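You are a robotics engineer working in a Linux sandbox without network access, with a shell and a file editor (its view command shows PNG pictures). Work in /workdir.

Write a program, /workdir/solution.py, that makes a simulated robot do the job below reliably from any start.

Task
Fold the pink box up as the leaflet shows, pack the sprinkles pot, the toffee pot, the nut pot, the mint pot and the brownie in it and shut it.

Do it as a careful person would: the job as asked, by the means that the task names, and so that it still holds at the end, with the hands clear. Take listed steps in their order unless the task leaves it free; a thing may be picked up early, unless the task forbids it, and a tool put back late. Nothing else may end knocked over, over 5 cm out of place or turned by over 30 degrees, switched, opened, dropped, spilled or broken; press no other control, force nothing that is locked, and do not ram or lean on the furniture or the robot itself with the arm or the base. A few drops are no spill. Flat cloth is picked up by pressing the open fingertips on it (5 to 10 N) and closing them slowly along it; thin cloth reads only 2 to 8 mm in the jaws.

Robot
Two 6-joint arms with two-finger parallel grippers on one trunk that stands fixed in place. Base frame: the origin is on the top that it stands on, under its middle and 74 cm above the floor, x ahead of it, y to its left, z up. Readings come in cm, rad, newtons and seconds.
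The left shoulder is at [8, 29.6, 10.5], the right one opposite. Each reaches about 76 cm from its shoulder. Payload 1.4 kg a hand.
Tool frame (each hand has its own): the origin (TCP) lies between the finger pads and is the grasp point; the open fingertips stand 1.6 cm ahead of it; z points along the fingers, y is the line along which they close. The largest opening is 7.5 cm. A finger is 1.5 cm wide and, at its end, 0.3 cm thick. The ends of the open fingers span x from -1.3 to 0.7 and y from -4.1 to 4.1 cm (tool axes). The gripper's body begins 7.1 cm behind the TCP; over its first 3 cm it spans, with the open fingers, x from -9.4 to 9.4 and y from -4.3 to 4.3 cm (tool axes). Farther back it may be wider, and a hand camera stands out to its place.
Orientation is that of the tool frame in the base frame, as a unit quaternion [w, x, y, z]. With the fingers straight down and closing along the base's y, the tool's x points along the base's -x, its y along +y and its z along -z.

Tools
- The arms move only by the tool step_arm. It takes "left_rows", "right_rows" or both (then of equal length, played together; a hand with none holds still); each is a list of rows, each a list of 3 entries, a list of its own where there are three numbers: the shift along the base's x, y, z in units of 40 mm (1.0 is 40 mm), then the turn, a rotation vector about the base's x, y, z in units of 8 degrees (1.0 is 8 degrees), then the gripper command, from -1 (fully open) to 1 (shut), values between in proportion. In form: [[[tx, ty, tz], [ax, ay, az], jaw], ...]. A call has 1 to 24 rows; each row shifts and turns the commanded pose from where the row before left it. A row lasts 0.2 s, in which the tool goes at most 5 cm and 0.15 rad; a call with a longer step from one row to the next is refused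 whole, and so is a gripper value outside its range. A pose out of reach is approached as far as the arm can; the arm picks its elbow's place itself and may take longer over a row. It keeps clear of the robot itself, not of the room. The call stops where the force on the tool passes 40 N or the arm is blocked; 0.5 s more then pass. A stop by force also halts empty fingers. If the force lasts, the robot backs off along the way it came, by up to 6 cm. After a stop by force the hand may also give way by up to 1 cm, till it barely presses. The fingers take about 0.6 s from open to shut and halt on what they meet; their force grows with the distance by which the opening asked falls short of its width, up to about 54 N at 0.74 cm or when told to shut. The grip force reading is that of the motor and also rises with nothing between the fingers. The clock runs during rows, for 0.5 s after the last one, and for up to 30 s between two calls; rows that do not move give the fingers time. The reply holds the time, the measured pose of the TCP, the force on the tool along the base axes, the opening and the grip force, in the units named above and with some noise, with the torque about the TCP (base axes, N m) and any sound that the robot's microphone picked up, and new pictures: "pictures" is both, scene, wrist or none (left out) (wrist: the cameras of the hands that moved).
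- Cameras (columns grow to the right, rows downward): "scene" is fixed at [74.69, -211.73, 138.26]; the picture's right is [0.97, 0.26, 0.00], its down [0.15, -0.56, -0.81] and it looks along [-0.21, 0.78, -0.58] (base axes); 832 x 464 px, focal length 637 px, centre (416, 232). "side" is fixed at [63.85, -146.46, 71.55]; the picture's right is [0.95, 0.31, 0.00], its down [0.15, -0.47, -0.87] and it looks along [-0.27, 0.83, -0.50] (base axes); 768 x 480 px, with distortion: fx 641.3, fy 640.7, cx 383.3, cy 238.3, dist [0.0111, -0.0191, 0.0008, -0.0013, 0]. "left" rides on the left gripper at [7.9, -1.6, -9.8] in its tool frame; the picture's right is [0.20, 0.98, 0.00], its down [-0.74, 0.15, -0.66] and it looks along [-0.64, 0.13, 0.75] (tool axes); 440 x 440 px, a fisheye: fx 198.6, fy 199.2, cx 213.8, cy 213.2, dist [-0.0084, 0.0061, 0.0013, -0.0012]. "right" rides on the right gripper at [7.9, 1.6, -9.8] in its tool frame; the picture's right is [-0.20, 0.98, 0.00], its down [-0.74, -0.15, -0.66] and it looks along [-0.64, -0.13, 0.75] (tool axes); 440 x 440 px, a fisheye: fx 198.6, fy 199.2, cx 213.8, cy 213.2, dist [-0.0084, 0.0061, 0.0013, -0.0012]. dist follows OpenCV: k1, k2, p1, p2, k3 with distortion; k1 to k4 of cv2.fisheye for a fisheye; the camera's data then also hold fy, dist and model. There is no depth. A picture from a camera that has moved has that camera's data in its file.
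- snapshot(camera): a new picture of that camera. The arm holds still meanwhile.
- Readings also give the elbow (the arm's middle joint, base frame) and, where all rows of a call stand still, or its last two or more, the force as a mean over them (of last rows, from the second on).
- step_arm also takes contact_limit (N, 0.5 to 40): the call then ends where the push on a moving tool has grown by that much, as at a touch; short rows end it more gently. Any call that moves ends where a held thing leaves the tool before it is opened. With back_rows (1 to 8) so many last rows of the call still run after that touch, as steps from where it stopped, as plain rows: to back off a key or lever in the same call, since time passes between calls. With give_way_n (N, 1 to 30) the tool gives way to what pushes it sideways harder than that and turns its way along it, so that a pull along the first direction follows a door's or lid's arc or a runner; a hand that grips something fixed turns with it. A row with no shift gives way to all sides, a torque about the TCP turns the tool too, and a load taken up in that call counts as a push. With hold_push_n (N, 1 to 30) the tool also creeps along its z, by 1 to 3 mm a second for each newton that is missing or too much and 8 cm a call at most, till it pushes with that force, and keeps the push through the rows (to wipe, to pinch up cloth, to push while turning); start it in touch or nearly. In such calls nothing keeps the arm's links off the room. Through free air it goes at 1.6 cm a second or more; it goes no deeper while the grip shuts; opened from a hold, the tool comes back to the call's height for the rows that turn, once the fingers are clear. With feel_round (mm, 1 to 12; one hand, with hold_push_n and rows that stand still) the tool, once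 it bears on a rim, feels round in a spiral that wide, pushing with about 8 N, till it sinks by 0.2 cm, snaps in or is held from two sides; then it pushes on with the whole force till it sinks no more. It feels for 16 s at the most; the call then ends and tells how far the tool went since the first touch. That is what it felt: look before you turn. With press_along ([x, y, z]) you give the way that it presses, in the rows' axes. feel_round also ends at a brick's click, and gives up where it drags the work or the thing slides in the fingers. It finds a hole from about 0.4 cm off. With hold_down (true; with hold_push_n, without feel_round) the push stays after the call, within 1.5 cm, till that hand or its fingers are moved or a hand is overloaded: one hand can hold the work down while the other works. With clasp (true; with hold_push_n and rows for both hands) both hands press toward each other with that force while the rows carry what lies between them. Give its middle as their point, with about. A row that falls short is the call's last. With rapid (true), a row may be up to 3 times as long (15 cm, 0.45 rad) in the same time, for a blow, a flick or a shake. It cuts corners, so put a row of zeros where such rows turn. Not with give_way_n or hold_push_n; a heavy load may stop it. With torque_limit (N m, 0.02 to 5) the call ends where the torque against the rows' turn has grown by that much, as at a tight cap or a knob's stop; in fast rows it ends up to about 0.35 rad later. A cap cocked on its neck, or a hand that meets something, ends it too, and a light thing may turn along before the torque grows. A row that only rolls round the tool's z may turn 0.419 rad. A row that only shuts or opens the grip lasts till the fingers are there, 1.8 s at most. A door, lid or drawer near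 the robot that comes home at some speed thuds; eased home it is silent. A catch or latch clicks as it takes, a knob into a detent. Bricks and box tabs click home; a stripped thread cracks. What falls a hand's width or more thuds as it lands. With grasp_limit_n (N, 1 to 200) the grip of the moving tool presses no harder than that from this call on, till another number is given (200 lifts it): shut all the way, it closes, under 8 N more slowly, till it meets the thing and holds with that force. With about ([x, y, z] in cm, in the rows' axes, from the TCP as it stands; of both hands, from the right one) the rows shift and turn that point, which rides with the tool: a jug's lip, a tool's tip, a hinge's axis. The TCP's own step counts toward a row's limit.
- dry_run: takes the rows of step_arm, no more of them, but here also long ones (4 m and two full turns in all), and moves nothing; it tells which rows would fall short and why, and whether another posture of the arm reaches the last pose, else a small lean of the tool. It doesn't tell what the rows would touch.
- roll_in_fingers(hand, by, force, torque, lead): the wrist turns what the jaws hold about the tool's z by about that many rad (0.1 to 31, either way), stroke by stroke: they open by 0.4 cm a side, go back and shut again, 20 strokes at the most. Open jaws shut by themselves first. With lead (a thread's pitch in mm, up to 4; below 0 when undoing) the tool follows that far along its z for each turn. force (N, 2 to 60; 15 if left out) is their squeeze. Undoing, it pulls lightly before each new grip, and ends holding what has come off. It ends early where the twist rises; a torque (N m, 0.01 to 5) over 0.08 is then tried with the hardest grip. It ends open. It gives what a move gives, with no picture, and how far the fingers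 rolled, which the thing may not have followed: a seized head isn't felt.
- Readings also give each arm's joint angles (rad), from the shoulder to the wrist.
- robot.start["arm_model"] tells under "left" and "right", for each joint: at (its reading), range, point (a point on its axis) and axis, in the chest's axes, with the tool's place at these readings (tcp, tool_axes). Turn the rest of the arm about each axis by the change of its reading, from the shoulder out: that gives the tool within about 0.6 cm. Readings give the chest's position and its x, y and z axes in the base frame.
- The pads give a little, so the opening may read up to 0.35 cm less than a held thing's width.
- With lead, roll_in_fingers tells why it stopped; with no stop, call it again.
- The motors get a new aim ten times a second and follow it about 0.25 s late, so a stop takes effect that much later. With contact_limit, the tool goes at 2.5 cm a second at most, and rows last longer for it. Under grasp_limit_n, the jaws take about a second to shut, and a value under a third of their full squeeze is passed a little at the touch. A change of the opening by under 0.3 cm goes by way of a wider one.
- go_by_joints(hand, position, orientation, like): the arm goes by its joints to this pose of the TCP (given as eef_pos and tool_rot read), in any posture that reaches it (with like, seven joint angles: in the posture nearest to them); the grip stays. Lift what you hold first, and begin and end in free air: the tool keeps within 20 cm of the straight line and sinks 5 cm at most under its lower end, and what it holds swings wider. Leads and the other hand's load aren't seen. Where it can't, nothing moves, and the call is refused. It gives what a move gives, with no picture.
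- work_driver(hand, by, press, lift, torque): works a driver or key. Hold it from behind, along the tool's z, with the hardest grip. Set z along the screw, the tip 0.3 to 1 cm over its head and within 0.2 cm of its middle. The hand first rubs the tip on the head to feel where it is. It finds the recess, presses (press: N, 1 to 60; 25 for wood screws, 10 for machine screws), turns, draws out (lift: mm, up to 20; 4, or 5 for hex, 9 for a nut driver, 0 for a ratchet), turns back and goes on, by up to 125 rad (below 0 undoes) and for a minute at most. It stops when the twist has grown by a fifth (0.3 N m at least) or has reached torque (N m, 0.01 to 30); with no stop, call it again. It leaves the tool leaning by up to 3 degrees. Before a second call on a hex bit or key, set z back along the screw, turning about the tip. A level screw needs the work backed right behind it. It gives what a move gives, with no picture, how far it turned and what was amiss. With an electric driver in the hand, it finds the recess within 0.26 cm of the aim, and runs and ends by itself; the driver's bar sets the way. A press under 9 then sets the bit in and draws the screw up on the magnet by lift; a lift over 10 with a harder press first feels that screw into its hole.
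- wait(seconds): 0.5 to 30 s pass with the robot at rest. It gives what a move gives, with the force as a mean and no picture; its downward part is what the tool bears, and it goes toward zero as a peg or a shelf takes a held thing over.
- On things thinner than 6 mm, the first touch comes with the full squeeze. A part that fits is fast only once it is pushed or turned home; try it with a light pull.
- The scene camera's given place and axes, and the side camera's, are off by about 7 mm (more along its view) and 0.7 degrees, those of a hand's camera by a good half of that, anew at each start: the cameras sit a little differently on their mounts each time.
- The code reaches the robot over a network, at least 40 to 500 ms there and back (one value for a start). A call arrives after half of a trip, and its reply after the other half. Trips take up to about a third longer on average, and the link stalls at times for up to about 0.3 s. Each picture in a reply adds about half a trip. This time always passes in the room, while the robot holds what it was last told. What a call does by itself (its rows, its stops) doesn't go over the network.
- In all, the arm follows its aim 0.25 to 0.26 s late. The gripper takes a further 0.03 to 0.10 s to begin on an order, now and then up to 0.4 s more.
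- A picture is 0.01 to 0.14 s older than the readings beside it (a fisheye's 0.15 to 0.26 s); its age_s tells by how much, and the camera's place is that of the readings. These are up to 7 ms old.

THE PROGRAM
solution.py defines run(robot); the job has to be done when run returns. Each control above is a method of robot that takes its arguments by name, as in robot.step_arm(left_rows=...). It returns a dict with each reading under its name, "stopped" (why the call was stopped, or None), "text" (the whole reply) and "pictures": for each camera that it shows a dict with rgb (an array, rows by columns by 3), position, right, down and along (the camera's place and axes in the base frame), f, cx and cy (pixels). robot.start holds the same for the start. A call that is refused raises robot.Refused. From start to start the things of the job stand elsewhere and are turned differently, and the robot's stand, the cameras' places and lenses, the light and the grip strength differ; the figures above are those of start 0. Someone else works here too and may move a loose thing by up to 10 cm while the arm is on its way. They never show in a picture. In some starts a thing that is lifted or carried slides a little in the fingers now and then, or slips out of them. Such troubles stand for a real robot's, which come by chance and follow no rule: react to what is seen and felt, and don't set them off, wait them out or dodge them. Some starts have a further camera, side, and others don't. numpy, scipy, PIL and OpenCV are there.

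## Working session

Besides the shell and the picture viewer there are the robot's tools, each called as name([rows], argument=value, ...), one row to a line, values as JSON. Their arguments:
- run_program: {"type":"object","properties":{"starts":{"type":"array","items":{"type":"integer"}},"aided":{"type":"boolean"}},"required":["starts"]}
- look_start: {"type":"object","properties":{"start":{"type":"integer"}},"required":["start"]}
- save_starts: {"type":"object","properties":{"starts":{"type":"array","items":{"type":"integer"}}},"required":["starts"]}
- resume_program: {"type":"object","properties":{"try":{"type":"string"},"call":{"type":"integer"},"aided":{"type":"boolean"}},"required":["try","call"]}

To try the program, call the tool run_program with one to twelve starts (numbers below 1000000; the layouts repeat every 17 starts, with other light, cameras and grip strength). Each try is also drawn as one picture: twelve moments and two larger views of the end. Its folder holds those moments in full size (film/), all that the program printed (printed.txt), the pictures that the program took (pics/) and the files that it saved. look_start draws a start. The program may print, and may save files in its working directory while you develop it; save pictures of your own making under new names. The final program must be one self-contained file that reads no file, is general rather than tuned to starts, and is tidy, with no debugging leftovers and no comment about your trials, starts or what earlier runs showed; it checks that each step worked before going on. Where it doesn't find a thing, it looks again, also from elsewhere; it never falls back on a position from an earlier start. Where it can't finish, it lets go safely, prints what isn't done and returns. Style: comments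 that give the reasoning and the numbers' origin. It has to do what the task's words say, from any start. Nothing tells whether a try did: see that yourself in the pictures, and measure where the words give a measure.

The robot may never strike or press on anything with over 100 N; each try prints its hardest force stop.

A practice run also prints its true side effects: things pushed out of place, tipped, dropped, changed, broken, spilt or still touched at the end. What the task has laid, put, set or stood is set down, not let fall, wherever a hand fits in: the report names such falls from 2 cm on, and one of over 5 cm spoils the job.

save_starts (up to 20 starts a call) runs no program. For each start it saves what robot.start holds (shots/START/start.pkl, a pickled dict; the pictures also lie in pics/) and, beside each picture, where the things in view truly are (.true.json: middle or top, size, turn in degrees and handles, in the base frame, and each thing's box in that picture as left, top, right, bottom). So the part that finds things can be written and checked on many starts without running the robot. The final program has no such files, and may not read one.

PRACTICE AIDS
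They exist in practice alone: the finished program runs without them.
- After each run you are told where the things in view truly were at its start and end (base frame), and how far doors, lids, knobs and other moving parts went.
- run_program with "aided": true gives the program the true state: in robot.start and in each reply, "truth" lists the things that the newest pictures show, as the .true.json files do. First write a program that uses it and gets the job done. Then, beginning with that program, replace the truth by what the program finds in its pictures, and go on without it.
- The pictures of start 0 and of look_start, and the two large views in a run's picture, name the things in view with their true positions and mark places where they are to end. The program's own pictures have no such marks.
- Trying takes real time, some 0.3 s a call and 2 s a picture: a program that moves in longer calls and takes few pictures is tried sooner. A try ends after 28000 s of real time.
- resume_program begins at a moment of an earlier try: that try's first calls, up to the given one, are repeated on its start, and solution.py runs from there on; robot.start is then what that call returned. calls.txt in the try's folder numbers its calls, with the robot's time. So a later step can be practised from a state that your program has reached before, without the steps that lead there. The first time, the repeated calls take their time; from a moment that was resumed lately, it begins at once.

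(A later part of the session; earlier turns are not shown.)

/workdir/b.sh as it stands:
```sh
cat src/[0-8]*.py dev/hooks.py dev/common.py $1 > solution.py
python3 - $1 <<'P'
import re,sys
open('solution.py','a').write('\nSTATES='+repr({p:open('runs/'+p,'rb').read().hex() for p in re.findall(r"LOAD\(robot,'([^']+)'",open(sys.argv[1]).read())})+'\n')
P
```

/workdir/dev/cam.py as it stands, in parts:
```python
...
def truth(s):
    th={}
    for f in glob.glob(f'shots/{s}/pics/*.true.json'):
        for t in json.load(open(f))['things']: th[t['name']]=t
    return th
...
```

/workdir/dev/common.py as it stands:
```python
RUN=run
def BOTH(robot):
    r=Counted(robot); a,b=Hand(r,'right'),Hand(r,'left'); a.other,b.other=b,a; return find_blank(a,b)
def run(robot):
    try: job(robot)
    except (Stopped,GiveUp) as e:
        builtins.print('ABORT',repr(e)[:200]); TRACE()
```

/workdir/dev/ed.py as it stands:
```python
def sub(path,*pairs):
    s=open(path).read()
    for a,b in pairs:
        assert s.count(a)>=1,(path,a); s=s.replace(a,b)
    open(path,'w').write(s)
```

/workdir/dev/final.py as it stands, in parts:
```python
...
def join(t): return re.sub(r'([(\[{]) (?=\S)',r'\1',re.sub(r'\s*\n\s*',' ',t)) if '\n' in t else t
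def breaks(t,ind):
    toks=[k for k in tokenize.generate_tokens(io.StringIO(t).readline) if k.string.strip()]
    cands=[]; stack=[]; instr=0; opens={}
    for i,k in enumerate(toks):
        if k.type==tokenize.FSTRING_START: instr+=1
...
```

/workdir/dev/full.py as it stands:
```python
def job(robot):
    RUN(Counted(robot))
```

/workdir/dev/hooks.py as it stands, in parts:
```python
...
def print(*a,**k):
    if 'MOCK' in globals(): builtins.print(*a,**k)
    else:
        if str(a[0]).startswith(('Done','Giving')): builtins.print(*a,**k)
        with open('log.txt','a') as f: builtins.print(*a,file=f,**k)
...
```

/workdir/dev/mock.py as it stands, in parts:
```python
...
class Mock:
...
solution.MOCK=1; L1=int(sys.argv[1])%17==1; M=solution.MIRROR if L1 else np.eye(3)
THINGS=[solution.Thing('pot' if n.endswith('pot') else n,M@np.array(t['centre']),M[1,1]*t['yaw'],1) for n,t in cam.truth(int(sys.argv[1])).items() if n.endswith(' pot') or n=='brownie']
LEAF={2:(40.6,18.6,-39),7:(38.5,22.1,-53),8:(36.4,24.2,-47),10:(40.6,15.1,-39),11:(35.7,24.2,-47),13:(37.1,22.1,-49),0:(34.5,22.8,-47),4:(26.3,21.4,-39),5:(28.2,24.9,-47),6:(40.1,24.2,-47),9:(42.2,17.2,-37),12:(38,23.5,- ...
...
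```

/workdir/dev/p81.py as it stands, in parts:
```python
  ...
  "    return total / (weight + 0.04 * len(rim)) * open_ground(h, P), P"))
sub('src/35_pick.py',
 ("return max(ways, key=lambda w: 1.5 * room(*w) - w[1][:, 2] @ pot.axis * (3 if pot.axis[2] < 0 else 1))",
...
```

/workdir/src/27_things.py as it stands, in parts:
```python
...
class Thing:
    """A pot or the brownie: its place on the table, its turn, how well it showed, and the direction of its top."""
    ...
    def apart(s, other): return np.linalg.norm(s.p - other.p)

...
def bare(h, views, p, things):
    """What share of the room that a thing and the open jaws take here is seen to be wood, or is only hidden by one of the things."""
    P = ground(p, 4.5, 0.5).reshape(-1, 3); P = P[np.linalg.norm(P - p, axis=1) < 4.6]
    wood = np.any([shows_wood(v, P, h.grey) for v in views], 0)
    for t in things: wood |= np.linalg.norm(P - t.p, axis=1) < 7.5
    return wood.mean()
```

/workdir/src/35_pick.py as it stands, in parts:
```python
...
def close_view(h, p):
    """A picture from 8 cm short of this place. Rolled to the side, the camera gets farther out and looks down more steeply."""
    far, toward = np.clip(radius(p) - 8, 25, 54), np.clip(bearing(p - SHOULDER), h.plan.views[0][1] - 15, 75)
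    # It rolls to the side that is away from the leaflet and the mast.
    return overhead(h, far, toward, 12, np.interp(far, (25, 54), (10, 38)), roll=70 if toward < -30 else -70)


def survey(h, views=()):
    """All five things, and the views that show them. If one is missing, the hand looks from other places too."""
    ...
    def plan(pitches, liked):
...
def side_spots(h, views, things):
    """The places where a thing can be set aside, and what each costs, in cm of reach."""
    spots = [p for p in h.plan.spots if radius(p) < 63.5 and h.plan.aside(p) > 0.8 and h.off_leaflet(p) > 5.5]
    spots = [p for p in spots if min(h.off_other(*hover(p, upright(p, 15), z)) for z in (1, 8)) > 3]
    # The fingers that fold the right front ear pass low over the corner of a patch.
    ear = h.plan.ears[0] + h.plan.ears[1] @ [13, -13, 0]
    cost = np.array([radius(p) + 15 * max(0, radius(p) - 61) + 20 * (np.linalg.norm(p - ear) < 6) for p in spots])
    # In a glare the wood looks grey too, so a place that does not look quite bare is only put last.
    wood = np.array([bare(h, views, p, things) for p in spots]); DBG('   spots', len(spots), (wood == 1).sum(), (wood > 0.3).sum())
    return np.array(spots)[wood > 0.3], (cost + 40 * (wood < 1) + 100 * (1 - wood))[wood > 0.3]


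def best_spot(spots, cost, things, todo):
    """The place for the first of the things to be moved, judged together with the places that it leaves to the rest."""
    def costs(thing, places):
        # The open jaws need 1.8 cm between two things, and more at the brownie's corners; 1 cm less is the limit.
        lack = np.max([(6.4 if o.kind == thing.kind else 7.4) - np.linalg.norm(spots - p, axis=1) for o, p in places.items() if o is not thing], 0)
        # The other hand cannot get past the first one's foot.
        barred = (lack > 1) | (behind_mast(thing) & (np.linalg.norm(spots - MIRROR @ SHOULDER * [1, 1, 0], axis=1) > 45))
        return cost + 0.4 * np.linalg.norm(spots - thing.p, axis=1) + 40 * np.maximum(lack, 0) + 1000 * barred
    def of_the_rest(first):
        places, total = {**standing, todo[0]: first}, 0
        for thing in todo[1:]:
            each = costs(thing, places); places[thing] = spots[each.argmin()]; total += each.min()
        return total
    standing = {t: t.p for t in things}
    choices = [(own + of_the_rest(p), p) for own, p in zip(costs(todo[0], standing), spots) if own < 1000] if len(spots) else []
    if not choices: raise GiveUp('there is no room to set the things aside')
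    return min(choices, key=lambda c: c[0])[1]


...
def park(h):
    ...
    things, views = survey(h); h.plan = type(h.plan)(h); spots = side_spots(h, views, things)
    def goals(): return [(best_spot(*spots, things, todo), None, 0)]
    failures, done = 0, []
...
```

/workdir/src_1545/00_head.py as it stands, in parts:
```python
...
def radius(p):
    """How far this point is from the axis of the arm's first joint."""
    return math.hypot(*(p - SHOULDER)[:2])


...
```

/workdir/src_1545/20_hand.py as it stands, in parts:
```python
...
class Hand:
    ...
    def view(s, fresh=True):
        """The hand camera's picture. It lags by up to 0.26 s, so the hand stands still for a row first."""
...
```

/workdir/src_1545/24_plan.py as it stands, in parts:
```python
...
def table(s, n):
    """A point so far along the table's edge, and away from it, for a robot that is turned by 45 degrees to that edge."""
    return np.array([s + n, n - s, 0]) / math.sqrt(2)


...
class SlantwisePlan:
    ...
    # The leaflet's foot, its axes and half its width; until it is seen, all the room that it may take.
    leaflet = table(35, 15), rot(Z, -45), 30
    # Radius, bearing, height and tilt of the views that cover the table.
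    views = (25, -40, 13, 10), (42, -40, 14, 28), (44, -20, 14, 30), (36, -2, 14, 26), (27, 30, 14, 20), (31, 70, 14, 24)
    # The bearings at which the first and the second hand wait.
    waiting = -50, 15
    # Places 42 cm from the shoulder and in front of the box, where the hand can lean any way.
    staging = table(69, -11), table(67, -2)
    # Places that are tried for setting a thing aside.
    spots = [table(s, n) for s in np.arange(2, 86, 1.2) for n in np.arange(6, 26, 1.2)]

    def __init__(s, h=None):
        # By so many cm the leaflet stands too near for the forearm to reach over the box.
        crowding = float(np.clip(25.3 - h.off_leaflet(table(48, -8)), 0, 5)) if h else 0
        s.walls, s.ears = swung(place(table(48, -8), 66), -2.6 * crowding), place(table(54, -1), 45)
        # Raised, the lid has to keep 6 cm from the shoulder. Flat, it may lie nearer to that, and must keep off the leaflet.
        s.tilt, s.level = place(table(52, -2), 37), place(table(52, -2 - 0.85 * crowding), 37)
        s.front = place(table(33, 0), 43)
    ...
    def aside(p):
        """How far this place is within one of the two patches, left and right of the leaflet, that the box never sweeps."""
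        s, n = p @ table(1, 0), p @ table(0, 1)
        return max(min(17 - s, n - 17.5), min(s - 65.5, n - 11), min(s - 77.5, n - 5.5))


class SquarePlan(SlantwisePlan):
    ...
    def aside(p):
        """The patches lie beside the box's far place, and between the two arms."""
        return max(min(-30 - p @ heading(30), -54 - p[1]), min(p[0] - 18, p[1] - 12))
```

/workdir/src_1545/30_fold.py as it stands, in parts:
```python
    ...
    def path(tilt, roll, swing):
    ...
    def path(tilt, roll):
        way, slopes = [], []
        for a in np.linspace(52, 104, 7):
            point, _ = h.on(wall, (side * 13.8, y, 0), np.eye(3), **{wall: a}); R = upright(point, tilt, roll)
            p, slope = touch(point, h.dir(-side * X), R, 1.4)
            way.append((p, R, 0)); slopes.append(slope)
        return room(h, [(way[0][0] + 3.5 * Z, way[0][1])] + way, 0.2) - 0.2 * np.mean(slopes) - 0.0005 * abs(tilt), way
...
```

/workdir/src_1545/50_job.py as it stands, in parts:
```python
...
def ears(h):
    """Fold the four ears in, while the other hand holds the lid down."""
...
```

```bash
cd /workdir && cat > dev/park_rp.py <<'EOF'
import sys,io,contextlib; sys.path.insert(0,'dev'); sys.path.insert(0,'.')
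import numpy as np, replay, solution as S
def sn(p): return f'({p@S.table(1,0):.0f},{p@S.table(0,1):.0f})'
for run in sys.argv[1:]:
    try:
        with contextlib.redirect_stdout(io.StringIO()):
            h=S.BOTH(replay.Mock(run)); S.close_view=lambda h,p:h.view(fresh=False); things,views=S.survey(h); h.plan=type(h.plan)(h); spots=S.side_spots(h,views,things)
        was=[sn(t.p) for t in things]; w={}; T0=[S.Thing(t.kind,t.p) for t in things]
        while 1:
            todo=sorted((t for t in things if h.plan.aside(t.p)<0),key=lambda t:S.radius(t.p))
            if not todo: break
            todo[0].p=S.best_spot(*spots,things,todo); w[todo[0]]=S.bare(h,views,todo[0].p,T0)
        print(run[4:],int(run.split('start')[1])%17,len(spots[0]),' '.join(t.kind[0]+a+('' if t not in w else '>'+sn(t.p)+f'r{S.radius(t.p):.0f}'+(f'W{w[t]:.2f}' if w[t]<1 else '')) for a,t in zip(was,things)),'min',round(min(a.apart(b) for a in things for b in things if a is not b),1))
    except S.GiveUp as e: print(run,e)
EOF
time ((python3 dev/park_rp.py 085_start147 085_start138 085_start139 085_start142 085_start144 082_start117 083_start123 083_start119 & python3 dev/park_rp.py 085_start148 085_start145 085_start150 085_start152 083_start129 083_start128 083_start126 082_start103; wait) 2>&1 | grep -v '^#')
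```

```text
start147 11 142 p(74,-7)>(67,24)r58 p(89,-4)>(81,7)r61 p(63,9)>(76,12)r59 p(20,14)>(8,19)r40 b(71,18) min 6.8
start138 2 150 p(71,-3)>(74,12)r57 p(61,-13)>(74,19)r61 p(11,21) p(84,3)>(79,7)r59 b(71,4)>(68,24)r59 min 6.8
start139 3 155 p(22,16)>(12,19)r39 p(74,2)>(67,18)r54 p(57,16)>(67,25)r59 b(81,-2)>(80,7)r60 p(77,14) min 7.2
start142 6 157 p(15,17)>(13,19)r38 b(70,-5)>(80,7)r60 p(68,16) p(82,-2)>(74,12)r57 p(77,18) min 6.8
start144 8 147 p(72,-3)>(74,12)r57 p(20,17)>(9,19)r40 p(68,11) p(80,2)>(79,7)r59 b(48,14)>(67,19)r55 min 6.4
start117 15 134 p(62,4)>(74,12)r57 p(71,-9)>(79,7)r59 p(51,11)>(68,18)r55 p(33,13)>(74,20)r61 b(61,16)>(67,25)r59 min 6.5
start123 4 134 p(65,-6)>(67,18)r54 p(66,-14)>(74,12)r57 p(11,14)>(69,24)r60 p(67,3)>(74,19)r61 b(55,17)>(80,7)r60 min 6.5
start119 0 138 p(19,15)>(7,19)r41 p(71,-4)>(67,18)r54 p(46,13)>(67,25)r59 p(79,-17)>(79,7)r59 b(69,9)>(74,13)r57 min 7.2
start148 12 151 p(66,-1)>(74,19)r61 p(10,14)>(10,19)r39 b(49,17)>(79,7)r59 p(71,14) p(67,20) min 6.6
start145 9 143 p(14,15)>(8,19)r40 p(66,-16)>(15,19)r38 p(78,-18)>(13,25)r44 p(72,6)>(74,12)r57 b(83,5)>(80,7)r60 min 6.5
start150 14 147 p(70,6)>(10,24)r44 p(10,15)>(6,19)r41 p(80,8) p(83,-7)>(74,12)r57 b(72,21) min 6.8
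start152 16 135 p(31,15)>(6,19)r41 p(70,-2)>(80,7)r60 p(44,14)>(69,24)r60 p(62,18)>(67,18)r54 b(65,11)>(74,12)r57 min 6.5
start129 10 142 p(13,13)>(6,19)r41 p(70,-5)>(78,13)r60 p(62,7)>(13,19)r38 b(70,15) p(89,-5)>(80,7)r60 min 6.5
start128 9 143 p(14,15)>(8,19)r40 p(66,-16)>(15,19)r38 p(72,6)>(70,18)r57 p(78,-18)>(74,12)r57 b(84,5)>(80,7)r60 min 7.0
start126 7 153 p(69,-6)>(67,18)r54 p(68,-16)>(14,19)r38 p(8,11)>(7,19)r41 p(77,-12)>(73,14)r57 b(77,8)>(79,7)r59 min 7.0
start103 1 154 p(51,-32)>(44,-51)r39 b(56,-42)>(51,-46)r39 p(59,-17)>(43,-44)r32 p(37,-35)>(36,-42)r27 p(-9,10)>(5,24)r45 min 7.0
real	0m34.826s
user	1m2.907s
sys	0m0.698s
```

```bash
cd /workdir && python3 - <<'EOF'
import sys; sys.path.insert(0,'dev'); sys.path.insert(0,'.')
import numpy as np, cam, solution as S
for k in list(range(0,5))+[39]+list(range(6,17)):
    out=[]
    for n,t in cam.truth(k).items():
        if n.endswith(' pot') or n in('brownie','pink box','leaflet'): continue
        c=np.array(t.get('centre',t.get('top'))); s,m=c@S.table(1,0),c@S.table(0,1)
        if m<42 and -15<s<100: out.append(f"{n}({s:.0f},{m:.0f},z{c[2]:.0f}) {t.get('size')} y{t.get('yaw')}")
    print(k,'; '.join(out))
EOF
```

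```text
0 pink box inside(46,-9,z0) [14.6, 14.6] y55.0; pink box left side(48,-20,z0) None yNone; pink box left back ear(37,-22,z0) None yNone; pink box left front ear(60,-18,z0) None yNone; black shaft seal(9,31,z1) [4.2, 4.0, 1.4] y-43.0; pink box back wall(35,-11,z0) None yNone; pink box front wall(58,-7,z0) None yNone; pink box wall top(61,-7,z0) None yNone; pink box left lid wing(25,-23,z0) None yNone; pink box inner wall(63,-6,z0) None yNone
1 pink box inside(2,33,z0) [14.6, 14.6] y-148.0; pink box left back ear(15,42,z0) None yNone; pink box back wall(13,31,z0) None yNone; pink box front wall(-10,36,z0) None yNone; pink box left lid wing(26,38,z0) None yNone; pink box lid flap(34,26,z0) None yNone; pink box wall top(-13,37,z0) None yNone
2 pink box inside(39,4,z0) [14.6, 14.6] y56.0; black shaft seal(9,31,z1) [4.2, 4.0, 1.4] y-43.0; pink box left side(41,-7,z0) None yNone; pink box left front ear(52,-4,z0) None yNone; pink box left back ear(29,-9,z0) None yNone; pink box right lid wing(14,10,z0) None yNone; pink box front wall(50,7,z0) None yNone; pink box wall top(53,7,z0) None yNone; pink box inner wall(56,8,z0) None yNone; pink box left lid wing(18,-10,z0) None yNone
3 pink box inside(48,-8,z0) [14.6, 14.6] y65.0; pink box left side(52,-19,z0) None yNone; pink box left back ear(41,-23,z0) None yNone; black shaft seal(9,31,z1) [4.2, 4.0, 1.4] y-43.0; pink box left front ear(63,-15,z0) None yNone; pink box back wall(37,-12,z0) None yNone; pink box left lid wing(29,-26,z0) None yNone; pink box front wall(59,-4,z0) None yNone; pink box lid(26,-16,z0) None yNone; pink box wall top(62,-3,z0) None yNone
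4 pink box inside(30,0,z0) [14.6, 14.6] y47.0; pink box left front ear(42,-11,z0) None yNone; pink box left side(30,-11,z0) None yNone; pink box inner wall(47,1,z0) None yNone; pink box wall top(44,1,z0) None yNone; pink box front wall(42,0,z0) None yNone; black shaft seal(-1,31,z1) [4.2, 4.0, 1.4] y-43.0; box leaflet(25,31,z13) [42.0, 19.3, 26.5] y-37.0; pink box left back ear(19,-12,z0) None yNone; pink box right front ear(41,12,z0) None yNone
39 pink box inside(28,0,z0) [14.6, 14.6] y50.0; pink box left front ear(40,-10,z0) None yNone; pink box left side(29,-11,z0) None yNone; black shaft seal(-1,31,z1) [4.2, 4.0, 1.4] y-43.0; pink box inner wall(45,2,z0) None yNone; pink box wall top(42,2,z0) None yNone; pink box front wall(39,2,z0) None yNone; box leaflet(29,34,z13) [42.0, 19.3, 26.5] y-46.0; pink box left back ear(17,-12,z0) None yNone; pink box right lid wing(4,9,z0) None yNone
6 pink box inside(44,-6,z0) [14.6, 14.6] y29.0; pink box left front ear(52,-20,z0) None yNone; pink box left side(41,-17,z0) None yNone; black shaft seal(9,31,z1) [4.2, 4.0, 1.4] y-43.0; pink box front wall(55,-9,z0) None yNone; pink box wall top(58,-10,z0) None yNone; pink box inner wall(61,-10,z0) None yNone; pink box left back ear(29,-13,z0) None yNone; pink box back wall(32,-3,z0) None yNone; pink box right front ear(58,2,z0) None yNone
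7 pink box inside(42,-6,z0) [14.6, 14.6] y55.0; pink box left side(44,-17,z0) None yNone; pink box left front ear(56,-15,z0) None yNone; black shaft seal(9,31,z1) [4.2, 4.0, 1.4] y-43.0; pink box left back ear(33,-19,z0) None yNone; pink box front wall(54,-4,z0) None yNone; pink box wall top(57,-3,z0) None yNone; pink box back wall(31,-8,z0) None yNone; pink box inner wall(59,-3,z0) None yNone; pink box left lid wing(21,-20,z0) None yNone
8 pink box inside(43,-9,z0) [14.6, 14.6] y58.0; pink box left side(46,-20,z0) None yNone; pink box left front ear(57,-17,z0) None yNone; black shaft seal(9,31,z1) [4.2, 4.0, 1.4] y-43.0; pink box left back ear(34,-23,z0) None yNone; pink box front wall(55,-7,z0) None yNone; pink box wall top(58,-6,z0) None yNone; pink box back wall(32,-12,z0) None yNone; pink box inner wall(60,-5,z0) None yNone; pink box left lid wing(23,-24,z0) None yNone
9 pink box inside(40,-1,z0) [14.6, 14.6] y55.0; black shaft seal(9,31,z1) [4.2, 4.0, 1.4] y-43.0; pink box left side(42,-12,z0) None yNone; pink box left front ear(53,-10,z0) None yNone; pink box left back ear(30,-14,z0) None yNone; pink box front wall(51,1,z0) None yNone; pink box wall top(54,2,z0) None yNone; pink box inner wall(57,2,z0) None yNone; pink box back wall(28,-3,z0) None yNone; pink box left lid wing(19,-15,z0) None yNone
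10 pink box inside(45,-11,z0) [14.6, 14.6] y50.0; pink box left side(46,-22,z0) None yNone; pink box left front ear(58,-21,z0) None yNone; pink box left back ear(34,-23,z0) None yNone; black shaft seal(9,31,z1) [4.2, 4.0, 1.4] y-43.0; pink box front wall(57,-10,z0) None yNone; pink box wall top(60,-9,z0) None yNone; pink box back wall(33,-12,z0) None yNone; pink box inner wall(63,-9,z0) None yNone; pink box left lid wing(23,-23,z0) None yNone
11 pink box inside(44,-8,z0) [14.6, 14.6] y42.0; pink box left front ear(55,-20,z0) None yNone; pink box left side(43,-19,z0) None yNone; black shaft seal(9,31,z1) [4.2, 4.0, 1.4] y-43.0; pink box left back ear(32,-18,z0) None yNone; pink box front wall(56,-8,z0) None yNone; pink box wall top(59,-9,z0) None yNone; pink box inner wall(61,-9,z0) None yNone; pink box back wall(32,-7,z0) None yNone; pink box left lid wing(20,-17,z0) None yNone
12 pink box inside(48,-6,z0) [14.6, 14.6] y73.0; pink box left back ear(43,-21,z0) None yNone; pink box left side(53,-16,z0) None yNone; black shaft seal(9,31,z1) [4.2, 4.0, 1.4] y-43.0; pink box left lid wing(32,-26,z0) None yNone; pink box back wall(38,-11,z0) None yNone; pink box left front ear(64,-10,z0) None yNone; pink box lid(28,-16,z0) None yNone; pink box front wall(59,-0,z0) None yNone; pink box wall top(61,1,z0) None yNone
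13 pink box inside(43,-6,z0) [14.6, 14.6] y55.0; pink box left side(45,-17,z0) None yNone; pink box left front ear(57,-14,z0) None yNone; black shaft seal(9,31,z1) [4.2, 4.0, 1.4] y-43.0; pink box left back ear(34,-19,z0) None yNone; pink box front wall(55,-3,z0) None yNone; pink box wall top(57,-3,z0) None yNone; pink box back wall(32,-8,z0) None yNone; pink box inner wall(60,-2,z0) None yNone; pink box left lid wing(22,-20,z0) None yNone
14 pink box inside(44,-8,z0) [14.6, 14.6] y43.0; pink box left side(44,-19,z0) None yNone; pink box left front ear(56,-20,z0) None yNone; black shaft seal(9,31,z1) [4.2, 4.0, 1.4] y-43.0; pink box left back ear(32,-19,z0) None yNone; pink box front wall(56,-8,z0) None yNone; pink box wall top(59,-8,z0) None yNone; pink box inner wall(62,-9,z0) None yNone; pink box back wall(32,-8,z0) None yNone; pink box left lid wing(21,-18,z0) None yNone
15 pink box inside(44,-11,z0) [14.6, 14.6] y48.0; pink box left side(45,-22,z0) None yNone; pink box left front ear(56,-21,z0) None yNone; black shaft seal(4,31,z1) [4.2, 4.0, 1.4] y-43.0; pink box left back ear(33,-23,z0) None yNone; pink box front wall(56,-10,z0) None yNone; pink box wall top(59,-10,z0) None yNone; pink box inner wall(62,-10,z0) None yNone; pink box back wall(32,-11,z0) None yNone; pink box left lid wing(21,-22,z0) None yNone
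16 pink box inside(38,-0,z0) [14.6, 14.6] y53.0; black shaft seal(9,31,z1) [4.2, 4.0, 1.4] y-43.0; pink box left front ear(52,-10,z0) None yNone; pink box left side(40,-12,z0) None yNone; pink box left back ear(28,-13,z0) None yNone; pink box front wall(50,1,z0) None yNone; pink box wall top(53,1,z0) None yNone; pink box inner wall(56,2,z0) None yNone; box leaflet(35,32,z13) [42.0, 19.3, 26.5] y-48.0; pink box back wall(27,-2,z0) None yNone
```

```bash
cd /workdir && python3 - <<'EOF'
import sys; sys.path.insert(0,'dev')
from ed import sub
sub('src/24_plan.py',('''    # Places that are tried for setting a thing aside.
    spots = [table(s, n) for s in np.arange(2, 86, 1.2) for n in np.arange(6, 26, 1.2)]''','''    # Places that are tried for setting a thing aside; farther back than the leaflet, the table is used for other things.
    spots = [table(s, n) for s in np.arange(2.4, 86) for n in np.arange(6.9, 24)]'''))
EOF
sh b.sh dev/full.py; python3 dev/park_mc.py 2>&1 | grep -v '^#'
```

```text
0 195 p(47,13)>(66,19)r54 p(20,15)>(6,19)r41 p(73,-4)>(73,20)r60 p(80,-18)>(79,7)r59 b(70,10)>(73,12)r56 0.09
     bad 0 60.9
2 217 p(62,-13)>(5,19)r41 p(12,21) p(86,4)>(79,7)r59 p(72,-2)>(68,18)r55 b(72,5)>(73,12)r56 0.06
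     bad 0 59.9
3 222 p(77,13) p(22,15)>(11,19)r39 p(57,15)>(66,24)r58 p(74,1)>(78,7)r58 b(81,-4)>(71,18)r58 0.06
     bad 0 60.8
4 190 p(68,4)>(66,12)r50 p(12,14)>(71,18)r58 p(67,-13)>(78,7)r58 p(66,-5)>(74,12)r57 b(56,18)>(66,24)r58 0.07
     bad 0 60.8
5 201 p(55,19)>(15,19)r37 p(17,15)>(8,19)r40 p(54,-14)>(73,13)r56 p(65,14)>(66,19)r54 b(66,-9)>(78,7)r58 0.08
     bad 0 59.0
6 227 p(78,19) p(16,18) p(69,17) p(83,-1)>(80,7)r60 b(71,-4)>(74,12)r57 0.01
     bad 0 59.9
7 222 p(78,-13)>(73,14)r57 p(8,11)>(8,19)r40 p(68,-16)>(15,19)r37 p(70,-7)>(66,19)r54 b(78,8) 0.06
     bad 0 59.0
8 211 p(68,11)>(73,12)r56 p(20,17)>(10,19)r39 p(72,-4)>(74,19)r61 p(80,2)>(78,7)r58 b(48,13)>(66,19)r54 0.09
     bad 0 61.3
9 204 p(71,7)>(70,18)r57 p(14,14)>(7,19)r40 p(66,-15)>(14,19)r38 p(77,-18)>(73,12)r56 b(84,6) 0.06
     bad 0 59.9
10 205 p(91,-3)>(81,7)r61 p(14,14)>(5,19)r41 p(71,-4)>(12,19)r38 p(63,9)>(77,12)r59 b(71,16) 0.03
     bad 0 60.8
11 205 p(74,-9)>(77,12)r59 p(20,13)>(9,19)r39 p(62,8)>(66,23)r57 p(89,-6)>(81,7)r61 b(71,17) 0.03
     bad 0 60.8
12 222 p(66,-1)>(78,7)r58 p(10,14)>(5,19)r41 p(68,21) p(71,14) b(50,17)>(11,24)r43 0.02
     bad 0 60.8
13 210 p(41,14)>(9,24)r44 p(11,6)>(5,19)r41 p(82,-11)>(78,7)r58 p(79,14) b(74,-0)>(66,19)r54 0.06
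     bad 0 59.9
14 213 p(80,7) p(9,14)>(5,19)r41 p(70,5)>(10,23)r43 p(83,-7)>(73,12)r56 b(71,21) 0.02
     bad 0 61.7
15 190 p(71,-10)>(78,7)r58 p(33,13)>(71,18)r58 p(51,11)>(66,22)r56 p(62,4)>(74,12)r57 b(61,16)>(66,12)r50 0.08
     bad 0 61.3
16 195 p(44,15)>(72,16)r57 p(31,15)>(6,19)r41 p(63,19)>(66,20)r55 p(71,-1)>(78,7)r58 b(66,12) 0.05
     bad 0 60.9
```

```bash
cd /workdir && grep -n "def fold_ear" -A42 src/30_fold.py; grep -n "def best" -A25 src/30_fold.py; grep -n "thing" dev/hooks.py; grep -B3 -A3 '!! thing' runs/085_start150/log.txt | cut -c1-220; grep -E 'refind' runs/085_start150/log.txt | cut -c1-150
```

```text
248:def fold_ear(h, side, end, peak):
249-    """Push the ear round with the shut fingers, far past square."""
250-    ear, wall = 'ear' + 'FB'[end > 0] + 'LR'[side > 0], 'side' + 'LR'[side > 0]; start = h.angles[ear]
251-    def path(tilt, roll, swing):
252-        way, slopes = [], []
253-        for a in (start - 16, *np.linspace(start, peak, 12)):
254-            # The push ends as on a wall at 73 degrees: farther out it would bend the wall's crease open again.
255-            point, A = h.on(ear, (side * 13.5, end * 13.1, 0), np.eye(3), **{ear: a, wall: np.interp(a, (110, peak), (h.angles[wall], 73))})
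256-            R = upright(point, tilt, roll + side * end * swing * (a - peak / 2))
257-            p, slope = touch(point, unit(A[:, 2] * [1, 1, 0]), R, 2.4)
258-            way.append((p, R)); slopes.append(slope)
259-        return room(h, [(way[0][0] + 3.5 * Z, way[0][1])] + way, 0.2) - 0.2 * np.mean(slopes[4:]) - 0.0005 * abs(tilt), way
260-    _, way = max((path(tilt, roll, swing) for tilt in (-10, 0, 10, 20, 30) for roll in (-80, -40, 0, 40, 80) for swing in (-0.4, 0, 0.4)), key=lambda w: w[0])
261-    p, R = way[0]
262-    h.travel(p + 3.5 * Z, R, 0, grasp_limit_n=200)
263-    h.move([(*q, 0) for q in way], speed=1.5, rest=1); h.trim(*way[-1], speed=1)
264-    h.move([(*q, 0) for q in way[-2:5:-1]] + [(*hover(*way[6], 7), 0)], speed=2)
265-
266-
267-# ---------------------------------------------------------------- the front wall
268-def across(h, y, z, gap, lean, push=(0.0, 0.0), pitch=22):
269-    """Jaws along the box, with the tip of the leading pad at this place and pushing so hard (y, z)."""
270-    R = h.box()[1] @ rot(X, lean) @ rot(-Y, pitch) @ frame(-Z, -X); tip = h.at(0.3, y, z + 0.17)
271-    ahead = h.dir(rot(X, lean) @ Y)
272-    return (*loaded(tip - gap / 2 * ahead - REACH * R[:, 2], R, h.dir(0, *push), tip), gap)
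273-
274-
275-def on_front(panel, y, z, front, top=0.0, inner=0.0):
276-    """Where this point of the flat blank's middle line gets to, and the normal of the panel's outside."""
277-    Rs, ts = placements(dict(front=front, top=top, inner=inner)); k = NAMES.index(panel)
278-    return Rs[k] @ [0, y, z] + ts[k], -Rs[k][:, 2]
279-
280-
281-def square_side(h, side, y=-6.0):
282-    """Push a side wall upright and let it come back slowly: the crease's friction then keeps it as steep as it can rest."""
283-    wall = 'side' + 'LR'[side > 0]
284-    def path(tilt, roll):
285-        way, slopes = [], []
286-        for a in np.linspace(52, 104, 7):
287-            point, _ = h.on(wall, (side * 13.8, y, 0), np.eye(3), **{wall: a}); R = upright(point, tilt, roll)
288-            p, slope = touch(point, h.dir(-side * X), R, 1.4)
289-            way.append((p, R, 0)); slopes.append(slope)
290-        return room(h, [(way[0][0] + 3.5 * Z, way[0][1])] + way, 0.2) - 0.2 * np.mean(slopes) - 0.0005 * abs(tilt), way
70:def best(h, plans, avoid=None):
71-    """Of several lists of poses, the index of the one that leaves the most room, also to these points; of equal ones, the first."""
72-    def spared(plan): return 1 if avoid is None else min(off_hand(avoid, p, R).min() for p, R, *_ in plan) / 8
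73-    rooms = [min(room(h, plan), spared(plan)) - 0.05 * i / len(plans) for i, plan in enumerate(plans)]; DBG('plan', where(), int(np.argmax(rooms)), round(max(rooms), 2))
74-    return int(np.argmax(rooms))
75-
76-
77-# ---------------------------------------------------------------- side walls
78-# The fingertips begin to bear so far ahead of the TCP.
79-REACH = 1.7
80-
81-
82-def pinch_ear(h, side, press, lean):
83-    """One finger holds the side wall down with this force, the other takes the ear's end and tilts it up. At a lean of -2.3 degrees both bear alike."""
84-    name = 'earF' + 'LR'[side > 0]; angle = h.angles[name]; top = 44 - angle
85-    o, u = h.at(side * 10.8, -8.8, 0), h.dir(-Y); axis = np.cross(u, Z)
86-    def pose(cam, pitch, at, z, lean, gap, press=0.0):
87-        R = rot(axis, lean) @ rot(-u * np.sign(cam @ axis), pitch) @ frame(-Z, cam)
88-        tip = o + at * u + Z * (z + 0.45 * abs(R[2, 0]) + max(0, 0.3 * math.sin(math.radians(lean))))
89-        return loaded(tip + gap / 2 * rot(axis, lean) @ u - REACH * R[:, 2], R, -press * Z, tip)
90-    ways = [(h.dir(c * X), pitch) for pitch in (0, 8, -8, 16, -16) for c in (-side, side)]
91-    way = ways[best(h, [[pose(*w, -1, 4, -3, 7.4), pose(*w, -1, 0, top, 6)] for w in ways])]
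92-    p, R = pose(*way, -1, 1.3 + 5 * math.sin(math.radians(angle)), -3, 7.45)
93-    h.travel(p + 1.5 * Z, R, 7.45, over=7); h.settle(p, R)
94-    h.go(*pose(*way, -1, 0, lean, 7.45, press), speed=0.5, trimmed=True)
95-    # The ear is 5.92 cm long. A light squeeze makes its end stick on the pad, and leaves the other finger where it is.
30:    if 'MOCK' in globals() and not where().startswith(('move_thing','grip','overhead')):
45:    if THINGS and steps and not where().startswith(('move_thing','grip')):
48:            return min(off_thing(H@h.M,t).min() for t in THINGS)
50:        if c<1.2: print('   !! thing',round(c,1),h.name,where())
82:def SAVE(tag,*hands,things=None):
83:    THINGS[:]=things or ([] if tag=='packing' else hands[0].things)
84:    d=[{k:v for k,v in h.__dict__.items() if k not in('robot','reply','other','plan','things')} for h in hands]; robot=hands[0].robot
85:    more={'plan':type(hands[0].plan).__name__,'things':[(t.kind,t.p,t.turn,t.score) for t in THINGS]}
91:    THINGS[:]=[Thing(*t) for t in more.get('things',[])]
97:    hands[0].other,hands[1].other=hands[1],hands[0]; hands[0].things=THINGS[:]; hands[0].plan=globals()[more.get('plan','SlantwisePlan')](hands[0])
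#239r fold_ears:2080  t=460 box[ 0.05 -5.88 11.01] err[0.04 0.14 0.01] r[0.3 0.  1. ] F[ 2. -3.  1.] o=7.49/7.50 g=0.1  
#240    fit r 155/158+187/259 138/143+175/236 A=1.9 box[ 37.4 -39.3] 45.8 earFL=95~0.4 sideL=59~0.7 | T: BOX[36.5,-39.3,0.2] 46 tilt0 earFL=93 sideR=65
#242r fold_ear:1508   t=471 box[ 12.4  -12.15   7.12] err[-0.27  0.19  0.33] r[ 0.1  0.  -0.6] F[0. 1. 0.] o=0.0/0.00 g=40.5  
   !! thing -1.5 right fold_ear:1509
#243r fold_ear:1509   t=475 box[ 7.93 -4.7   4.1 ] err[-0.11 -0.34  0.05] r[-0.8  0.9  1. ] F[-2.  1. -1.] o=0.0/0.00 g=39.9  
#244r fold_ear:1509   t=476 box[ 7.82 -4.14  3.87] err[-0.33 -0.12 -0.15] r[-0.5  1.1  0.7] F[ 1. -4. -1.] o=0.0/0.00 g=39.4  
#245r fold_ear:1510   t=478 box[  6.98 -11.33   9.21] err[ 0.26 -0.44  0.02] r[-1.1 -0.9 -0.4] F[-2.  5. -1.] o=0.0/0.00 g=40.4  
   refind pot(9.6,15.3,-12|0.97) [pot(9.4,15.3,-12|0.96)]
   refind pot(9.2,19.2,-24|0.97) [pot(9.0,19.1,-12|0.96)]
   refind pot(70.3,5.6,-12|0.97) [pot(70.3,5.6,-12|0.96), pot(80.0,7.6,-12|0.93), brownie(71.6,20.5,168|0.92)]
   refind pot(74.0,12.0,-18|0.97) [pot(73.2,11.8,-12|0.96), brownie(71.7,20.7,168|0.96), pot(80.1,8.0,-12|0.95)]
   refind pot(82.8,-6.8,-12|0.92) [pot(82.9,-6.7,-12|0.96), pot(80.3,7.4,-12|0.94)]
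   refind pot(66.8,12.0,13|0.92) [pot(66.2,11.4,-12|0.96), pot(73.3,11.5,-12|0.95), brownie(71.7,20.5,-11|0.91), pot(80.1,7.7,-12|0.88)]
   refind brownie(71.7,20.5,-11|0.92) [pot(72.8,12.3,-12|0.96), brownie(71.2,21.1,169|0.96), pot(66.9,11.8,-12|0.93), pot(79.2,8.8,-12|0.79)]
   refind brownie(69.0,-11.0,173|0.92) [brownie(69.4,-10.7,-7|0.96)]
   refind brownie(69.4,-10.7,-7|0.92) [brownie(69.4,-10.8,-7|0.96)]
   refind brownie(49.1,-2.9,-11|0.92) [brownie(49.1,-3.0,-10|0.96)]
   refind pot(9.0,19.1,-12|0.97) [pot(8.7,18.9,-12|0.96)]
   refind pot(44.3,-5.9,223|0.97) [brownie(49.2,-3.0,-10|0.96), pot(44.3,-5.7,-12|0.94)]
   refind pot(66.9,11.8,-12|0.92) [pot(66.9,11.7,-12|0.96), pot(72.8,12.4,-12|0.96), pot(79.7,8.6,-12|0.86)]
   refind pot(45.9,1.9,-264|0.92) [pot(46.3,2.2,-12|0.96), pot(43.9,-5.6,-12|0.96), brownie(48.8,-2.9,168|0.96)]
   refind pot(72.8,12.4,-12|0.97) [pot(73.0,12.0,-12|0.96), pot(79.9,8.2,-12|0.95)]
   refind pot(52.2,-7.8,-84|0.97) [pot(52.6,-7.8,-12|0.96), brownie(49.1,-3.4,-11|0.96), pot(44.3,-6.2,-12|0.96)]
   refind pot(79.9,8.2,-12|0.93) [pot(80.2,8.2,-12|0.96)]
   refind pot(53.9,0.5,5|0.93) [pot(54.1,0.6,-12|0.96), pot(52.6,-7.4,-12|0.95), brownie(49.1,-3.0,168|0.95), pot(46.6,2.0,-12|0.95)]
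```

```bash
cd /workdir && python3 - <<'EOF'
import sys; sys.path.insert(0,'dev')
from ed import sub
sub('src/24_plan.py',('''        return max(min(17 - s, n - 17.5), min(s - 65.5, n - 11), min(s - 77.5, n - 5.5))''','''        # The fingers that fold the right front ear pass low over one corner.
        return max(min(17 - s, n - 17.5), min(s - 65.5, n - 11, math.hypot(s - 66, n - 11) - 4), min(s - 77.5, n - 5.5))'''))
sub('src/35_pick.py',('''    # The fingers that fold the right front ear pass low over the corner of a patch.
    ear = h.plan.ears[0] + h.plan.ears[1] @ [13, -13, 0]
    cost = np.array([radius(p) + 15 * max(0, radius(p) - 61) + 20 * (np.linalg.norm(p - ear) < 6) for p in spots])
''','''    # From 61 cm on, the hand has to lean so far that its camera comes down on other things.
    cost = np.array([radius(p) + 15 * max(0, radius(p) - 61) for p in spots])
'''))
EOF
sh b.sh dev/full.py; python3 dev/park_mc.py 2>&1 | grep -v '^#'
```

```text
0 178 p(47,13)>(66,24)r58 p(20,15)>(6,19)r41 p(73,-4)>(66,17)r53 p(80,-18)>(78,7)r58 b(70,10)>(72,12)r55 0.09
     bad 0 60.9
2 200 p(62,-13)>(5,19)r41 p(12,21) p(86,4)>(78,7)r58 p(72,-2)>(68,19)r56 b(72,5)>(71,12)r54 0.05
     bad 0 59.9
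3 205 p(77,13) p(22,15)>(11,19)r39 p(57,15)>(66,19)r54 p(74,1)>(70,14)r55 b(81,-4)>(81,7)r61 0.05
     bad 0 60.9
4 173 p(68,4)>(72,19)r59 p(12,14)>(66,16)r53 p(67,-13)>(78,7)r58 p(66,-5)>(71,12)r54 b(56,18)>(66,24)r58 0.09
     bad 0 61.7
5 184 p(55,19)>(15,19)r37 p(17,15)>(8,19)r40 p(54,-14)>(71,12)r54 p(65,14)>(66,16)r53 b(66,-9)>(78,7)r58 0.09
     bad 0 59.0
6 210 p(78,19) p(16,18) p(69,17) p(83,-1)>(72,12)r55 b(71,-4)>(78,7)r58 0.01
     bad 0 59.9
7 205 p(78,-13)>(71,12)r54 p(8,11)>(8,19)r40 p(68,-16)>(15,19)r37 p(70,-7)>(66,16)r53 b(78,8) 0.05
     bad 0 58.1
8 194 p(68,11)>(66,16)r53 p(20,17)>(10,19)r39 p(72,-4)>(78,8)r58 p(80,2)>(71,12)r54 b(48,13)>(66,24)r58 0.09
     bad 0 58.5
9 190 p(71,7)>(71,12)r54 p(14,14)>(7,19)r40 p(66,-15)>(14,19)r38 p(77,-18)>(78,12)r60 b(84,6) 0.05
     bad 0 60.3
10 196 p(91,-3)>(81,7)r61 p(14,14)>(5,19)r41 p(71,-4)>(12,19)r38 p(63,9)>(77,12)r59 b(71,16) 0.03
     bad 0 60.8
11 188 p(74,-9)>(77,12)r59 p(20,13)>(9,19)r39 p(62,8)>(66,23)r57 p(89,-6)>(81,7)r61 b(71,17) 0.03
     bad 0 60.8
12 205 p(66,-1)>(78,7)r58 p(10,14)>(5,19)r41 p(68,21) p(71,14) b(50,17)>(11,24)r43 0.02
     bad 0 58.6
13 193 p(41,14)>(9,24)r44 p(11,6)>(5,19)r41 p(82,-11)>(78,7)r58 p(79,14) b(74,-0)>(71,12)r54 0.04
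     bad 0 59.9
14 196 p(80,7) p(9,14)>(9,19)r39 p(70,5)>(71,12)r54 p(83,-7)>(77,15)r61 b(71,21) 0.01
     bad 0 60.9
15 173 p(71,-10)>(78,7)r58 p(33,13)>(73,20)r60 p(51,11)>(68,16)r54 p(62,4)>(73,12)r56 b(61,16)>(66,24)r58 0.07
     bad 0 60.9
16 178 p(44,15)>(6,19)r41 p(31,15)>(77,14)r60 p(63,19)>(66,22)r56 p(71,-1)>(78,7)r58 b(66,12)>(69,15)r54 0.06
     bad 0 60.7
```

```bash
cd /workdir && sed -i "s/M\[1,1\]\*t\['yaw'\],1) for/M[1,1]*t['yaw'],0.8) for/" dev/mock.py && time (for pair in "12 13" "9 7" "4 15" "1 10"; do for k in $pair; do python3 dev/mock.py $k > /tmp/mock$k.txt 2>&1 & done; wait; done); for k in 12 13 9 7 4 15 1 10; do echo "== $k"; grep -E 'room' /tmp/mock$k.txt | awk '{gsub(/[\[\]]/," "); if ($4<0.6||$5<0.6) print}' | uniq | head -5; grep -E 'thing|overhead|leaflet|mast|FAILED|Giving|Done|Error|spots' /tmp/mock$k.txt | grep -v 'margin 0' | cut -c1-150 | head -12; done
```

```text
== 12
   !! mast [48. 46. 44. 42. 40. 38. 35. 33. 31. 28. 26. 23. 21. 19. 16. 14. 11.  9.  7.  5.  5.] [-9.4  4.3 -7.1] [ 4.28 -3.18 19.68] right overhead:1
   !! mast [ 5.  7.  9. 11. 14. 17. 20. 23. 26. 29. 33. 34. 36. 38. 39. 41. 43. 44. 46. 47. 49. 49.] [-9.4  4.3 -7.1] [ 4.28 -3.2  19.67] right overhe
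   spots 198 160 198
Done: the box is folded, packed and shut.
== 13
   !! mast [27. 26. 24. 22. 20. 17. 15. 13. 11.  9.  7.  6.  5.  5.] [-9.4  0.  -7.1] [ 4.47 -1.39 20.52] right overhead:1004
   !! mast [ 5.  6.  7.  9. 10. 11. 12. 14. 15. 17. 18. 20. 21. 23. 24. 26. 27. 28. 29. 30. 31. 31. 32. 32. 33. 34. 34. 35. 37. 38. 39. 40. 42. 43. 45
   spots 192 154 192
Done: the box is folded, packed and shut.
== 9
   room  40.   60.    0.41  0.9   0.5  
   room  40.   60.    0.45  0.9   0.5  
   spots 191 165 191
   !! leaflet 0.4 5 [ 2.  -4.3 -7.1] 23 17 7 of 8 left stand:1559
   !! leaflet 1.3 0 [ 2.  -4.3 -7.1] 23 17 7 of 6 left stand:1559
Done: the box is folded, packed and shut.
== 7
   !! mast [59. 58. 58. 57. 55. 54. 52. 51. 50. 48. 47. 46. 45. 44. 42. 41. 40. 38. 37. 36. 35. 34. 33. 33. 32. 31. 31. 31. 30. 30. 29. 28. 27. 26. 25
   !! mast [ 5.  6.  7.  9. 10. 11. 12. 13. 15. 16. 17. 19. 20. 21. 23. 24. 25. 27. 28. 28. 29. 30. 30. 30. 30. 30. 31. 31. 31. 32. 32. 33. 34. 35. 35
   spots 204 168 204
Done: the box is folded, packed and shut.
== 4
   room   45.   -30.     0.52   0.89   0.5  
   room   45.   -30.     0.54   0.89   0.5  
   spots 173 135 173
Done: the box is folded, packed and shut.
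== 15
   spots 186 148 186
Done: the box is folded, packed and shut.
== 1
   !! mast [47. 47. 48. 48. 48. 48. 48. 49. 49. 48. 48. 47. 47. 47. 46. 46. 45. 45. 45. 44. 44. 44. 43. 43. 43. 43. 42. 42. 41. 41. 41. 40. 40. 39. 39
   !! mast [ 4.  6.  8. 10. 11. 12. 14. 15. 16. 18. 19. 20. 22. 23. 24. 26. 27. 28. 29. 30. 31. 31. 32. 32. 32. 32. 32. 32. 32. 32. 33. 33. 33. 34. 34
   spots 154 154 154
   !! mast [ 7.  8.  7.  7.  6.  6.  6.  7.  9. 10. 10. 11. 11. 11. 11. 11. 11. 11. 11. 12. 12. 13. 14. 15. 15. 16. 17. 18. 18. 19. 19. 19.] [-9.4 -4.
Done: the box is folded, packed and shut.
== 10
   room  50.    0.    0.19  0.42  0.   
   spots 195 166 195
   !! mast [51. 50. 48. 46. 43. 40. 37. 34. 33. 30. 28. 26. 24. 21. 19. 18. 16. 14. 13. 12. 10. 10.  9.  7.  6.  6.  6.  7.  8.  8.] [10. -1. -9.] [ 5
   !! mast [ 8.  8.  7.  6.  5.  6.  6.  6.  7.  6.  6.  6.  7.  7.  6.  6.  7.  8.  9.  8.  8.  8.  9. 10.  9.  8.  8.] [10. -1. -9.] [ 5.16 -1.27  9
   !! mast [11.  9.  7.  6.  6.  7.  9. 11. 13. 15. 17. 19. 22. 25. 28. 31. 33. 36. 38. 40. 43. 45. 48. 52. 55. 58. 61. 64. 67. 69. 70. 71. 72. 73. 74
   !! leaflet -0.7 5 [ 2.  -4.3 -7.1] 23 17 7 of 8 left stand:1559
   !! leaflet 0.2 0 [ 2.  -4.3 -7.1] 23 17 7 of 6 left stand:1559
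Done: the box is folded, packed and shut.
real	1m50.420s
user	3m26.996s
sys	0m1.174s
```

```bash
cd /workdir && python3 - <<'EOF'
import sys; sys.path.insert(0,'dev')
from ed import sub
sub('src/35_pick.py',('h.plan.views[0][1] - 15, 75)','h.plan.views[0][1] - 15, 58)'),
('''def best_spot(spots, cost, things, todo):
    """The place for the first of the things to be moved, judged together with the places that it leaves to the rest."""''',
'''def best_spots(spots, cost, things, todo):
    """Up to three goals for the first of the things to be moved, each judged together with the places that it leaves to the rest."""'''),
('''    return min(choices, key=lambda c: c[0])[1]
''','''    choices.sort(key=lambda c: c[0]); goals = []
    for total, p in choices:
        if all(np.linalg.norm(p - goal[0]) > 4 for goal in goals): goals.append((p, None, (total - choices[0][0]) / 60))
    return goals[:3]
'''),
('''    def goals(): return [(best_spot(*spots, things, todo), None, 0)]''','''    def goals(): return best_spots(*spots, things, todo)'''))
for f in('dev/park_mc.py','dev/park_rp.py'): sub(f,('S.best_spot(*spots,things,todo)','S.best_spots(*spots,things,todo)[0][0]'))
EOF
sh b.sh dev/full.py;  time (for pair in "10 11" "1 4"; do for k in $pair; do python3 dev/mock.py $k > /tmp/mock$k.txt 2>&1 & done; wait; done); for k in 10 11 1 4; do echo "== $k"; grep -E 'room' /tmp/mock$k.txt | awk '{gsub(/[\[\]]/," "); if ($4<0.6||$5<0.6) print}' | uniq | head -5; grep -E 'thing|overhead|leaflet|FAILED|Giving|Done|Error|spots' /tmp/mock$k.txt | grep -v 'margin 0' | sed 's/\[[0-9. ]\{30,\}\]/../' | cut -c1-150 | head -12; done
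```

```text
== 10
   room  50.    0.    0.19  0.42  0.   
   spots 195 166 195
   !! mast .. [10. -1. -9.] [ 5.96  0.01 11.44] right move_thing:1768
   !! mast .. [10. -1. -9.] [ 5.16 -1.27  9.38] right move_thing:1783
   !! mast .. [10. -1. -9.] [ 5.52 -1.94 11.89] right move_thing:1768
   !! leaflet -0.7 5 [ 2.  -4.3 -7.1] 23 17 7 of 8 left stand:1559
   !! leaflet 0.2 0 [ 2.  -4.3 -7.1] 23 17 7 of 6 left stand:1559
Done: the box is folded, packed and shut.
== 11
   room   30.   -24.32   0.35   0.73   0.   
   room   30.   -24.32   0.36   0.73   0.   
   spots 187 149 187
Done: the box is folded, packed and shut.
== 1
   spots 154 154 154
   !! mast .. [-9.4 -4.3 -7.1] [ 1.13 -5.53 17.26] right move_thing:1783
Done: the box is folded, packed and shut.
== 4
   spots 173 135 173
Done: the box is folded, packed and shut.
real	1m7.466s
user	2m4.458s
sys	0m0.684s
```

```bash
cd /workdir; python3 dev/final.py /tmp/final_test.py && sh b.sh dev/full.py
```

```text
unused []
2731 lines, longest 120
```

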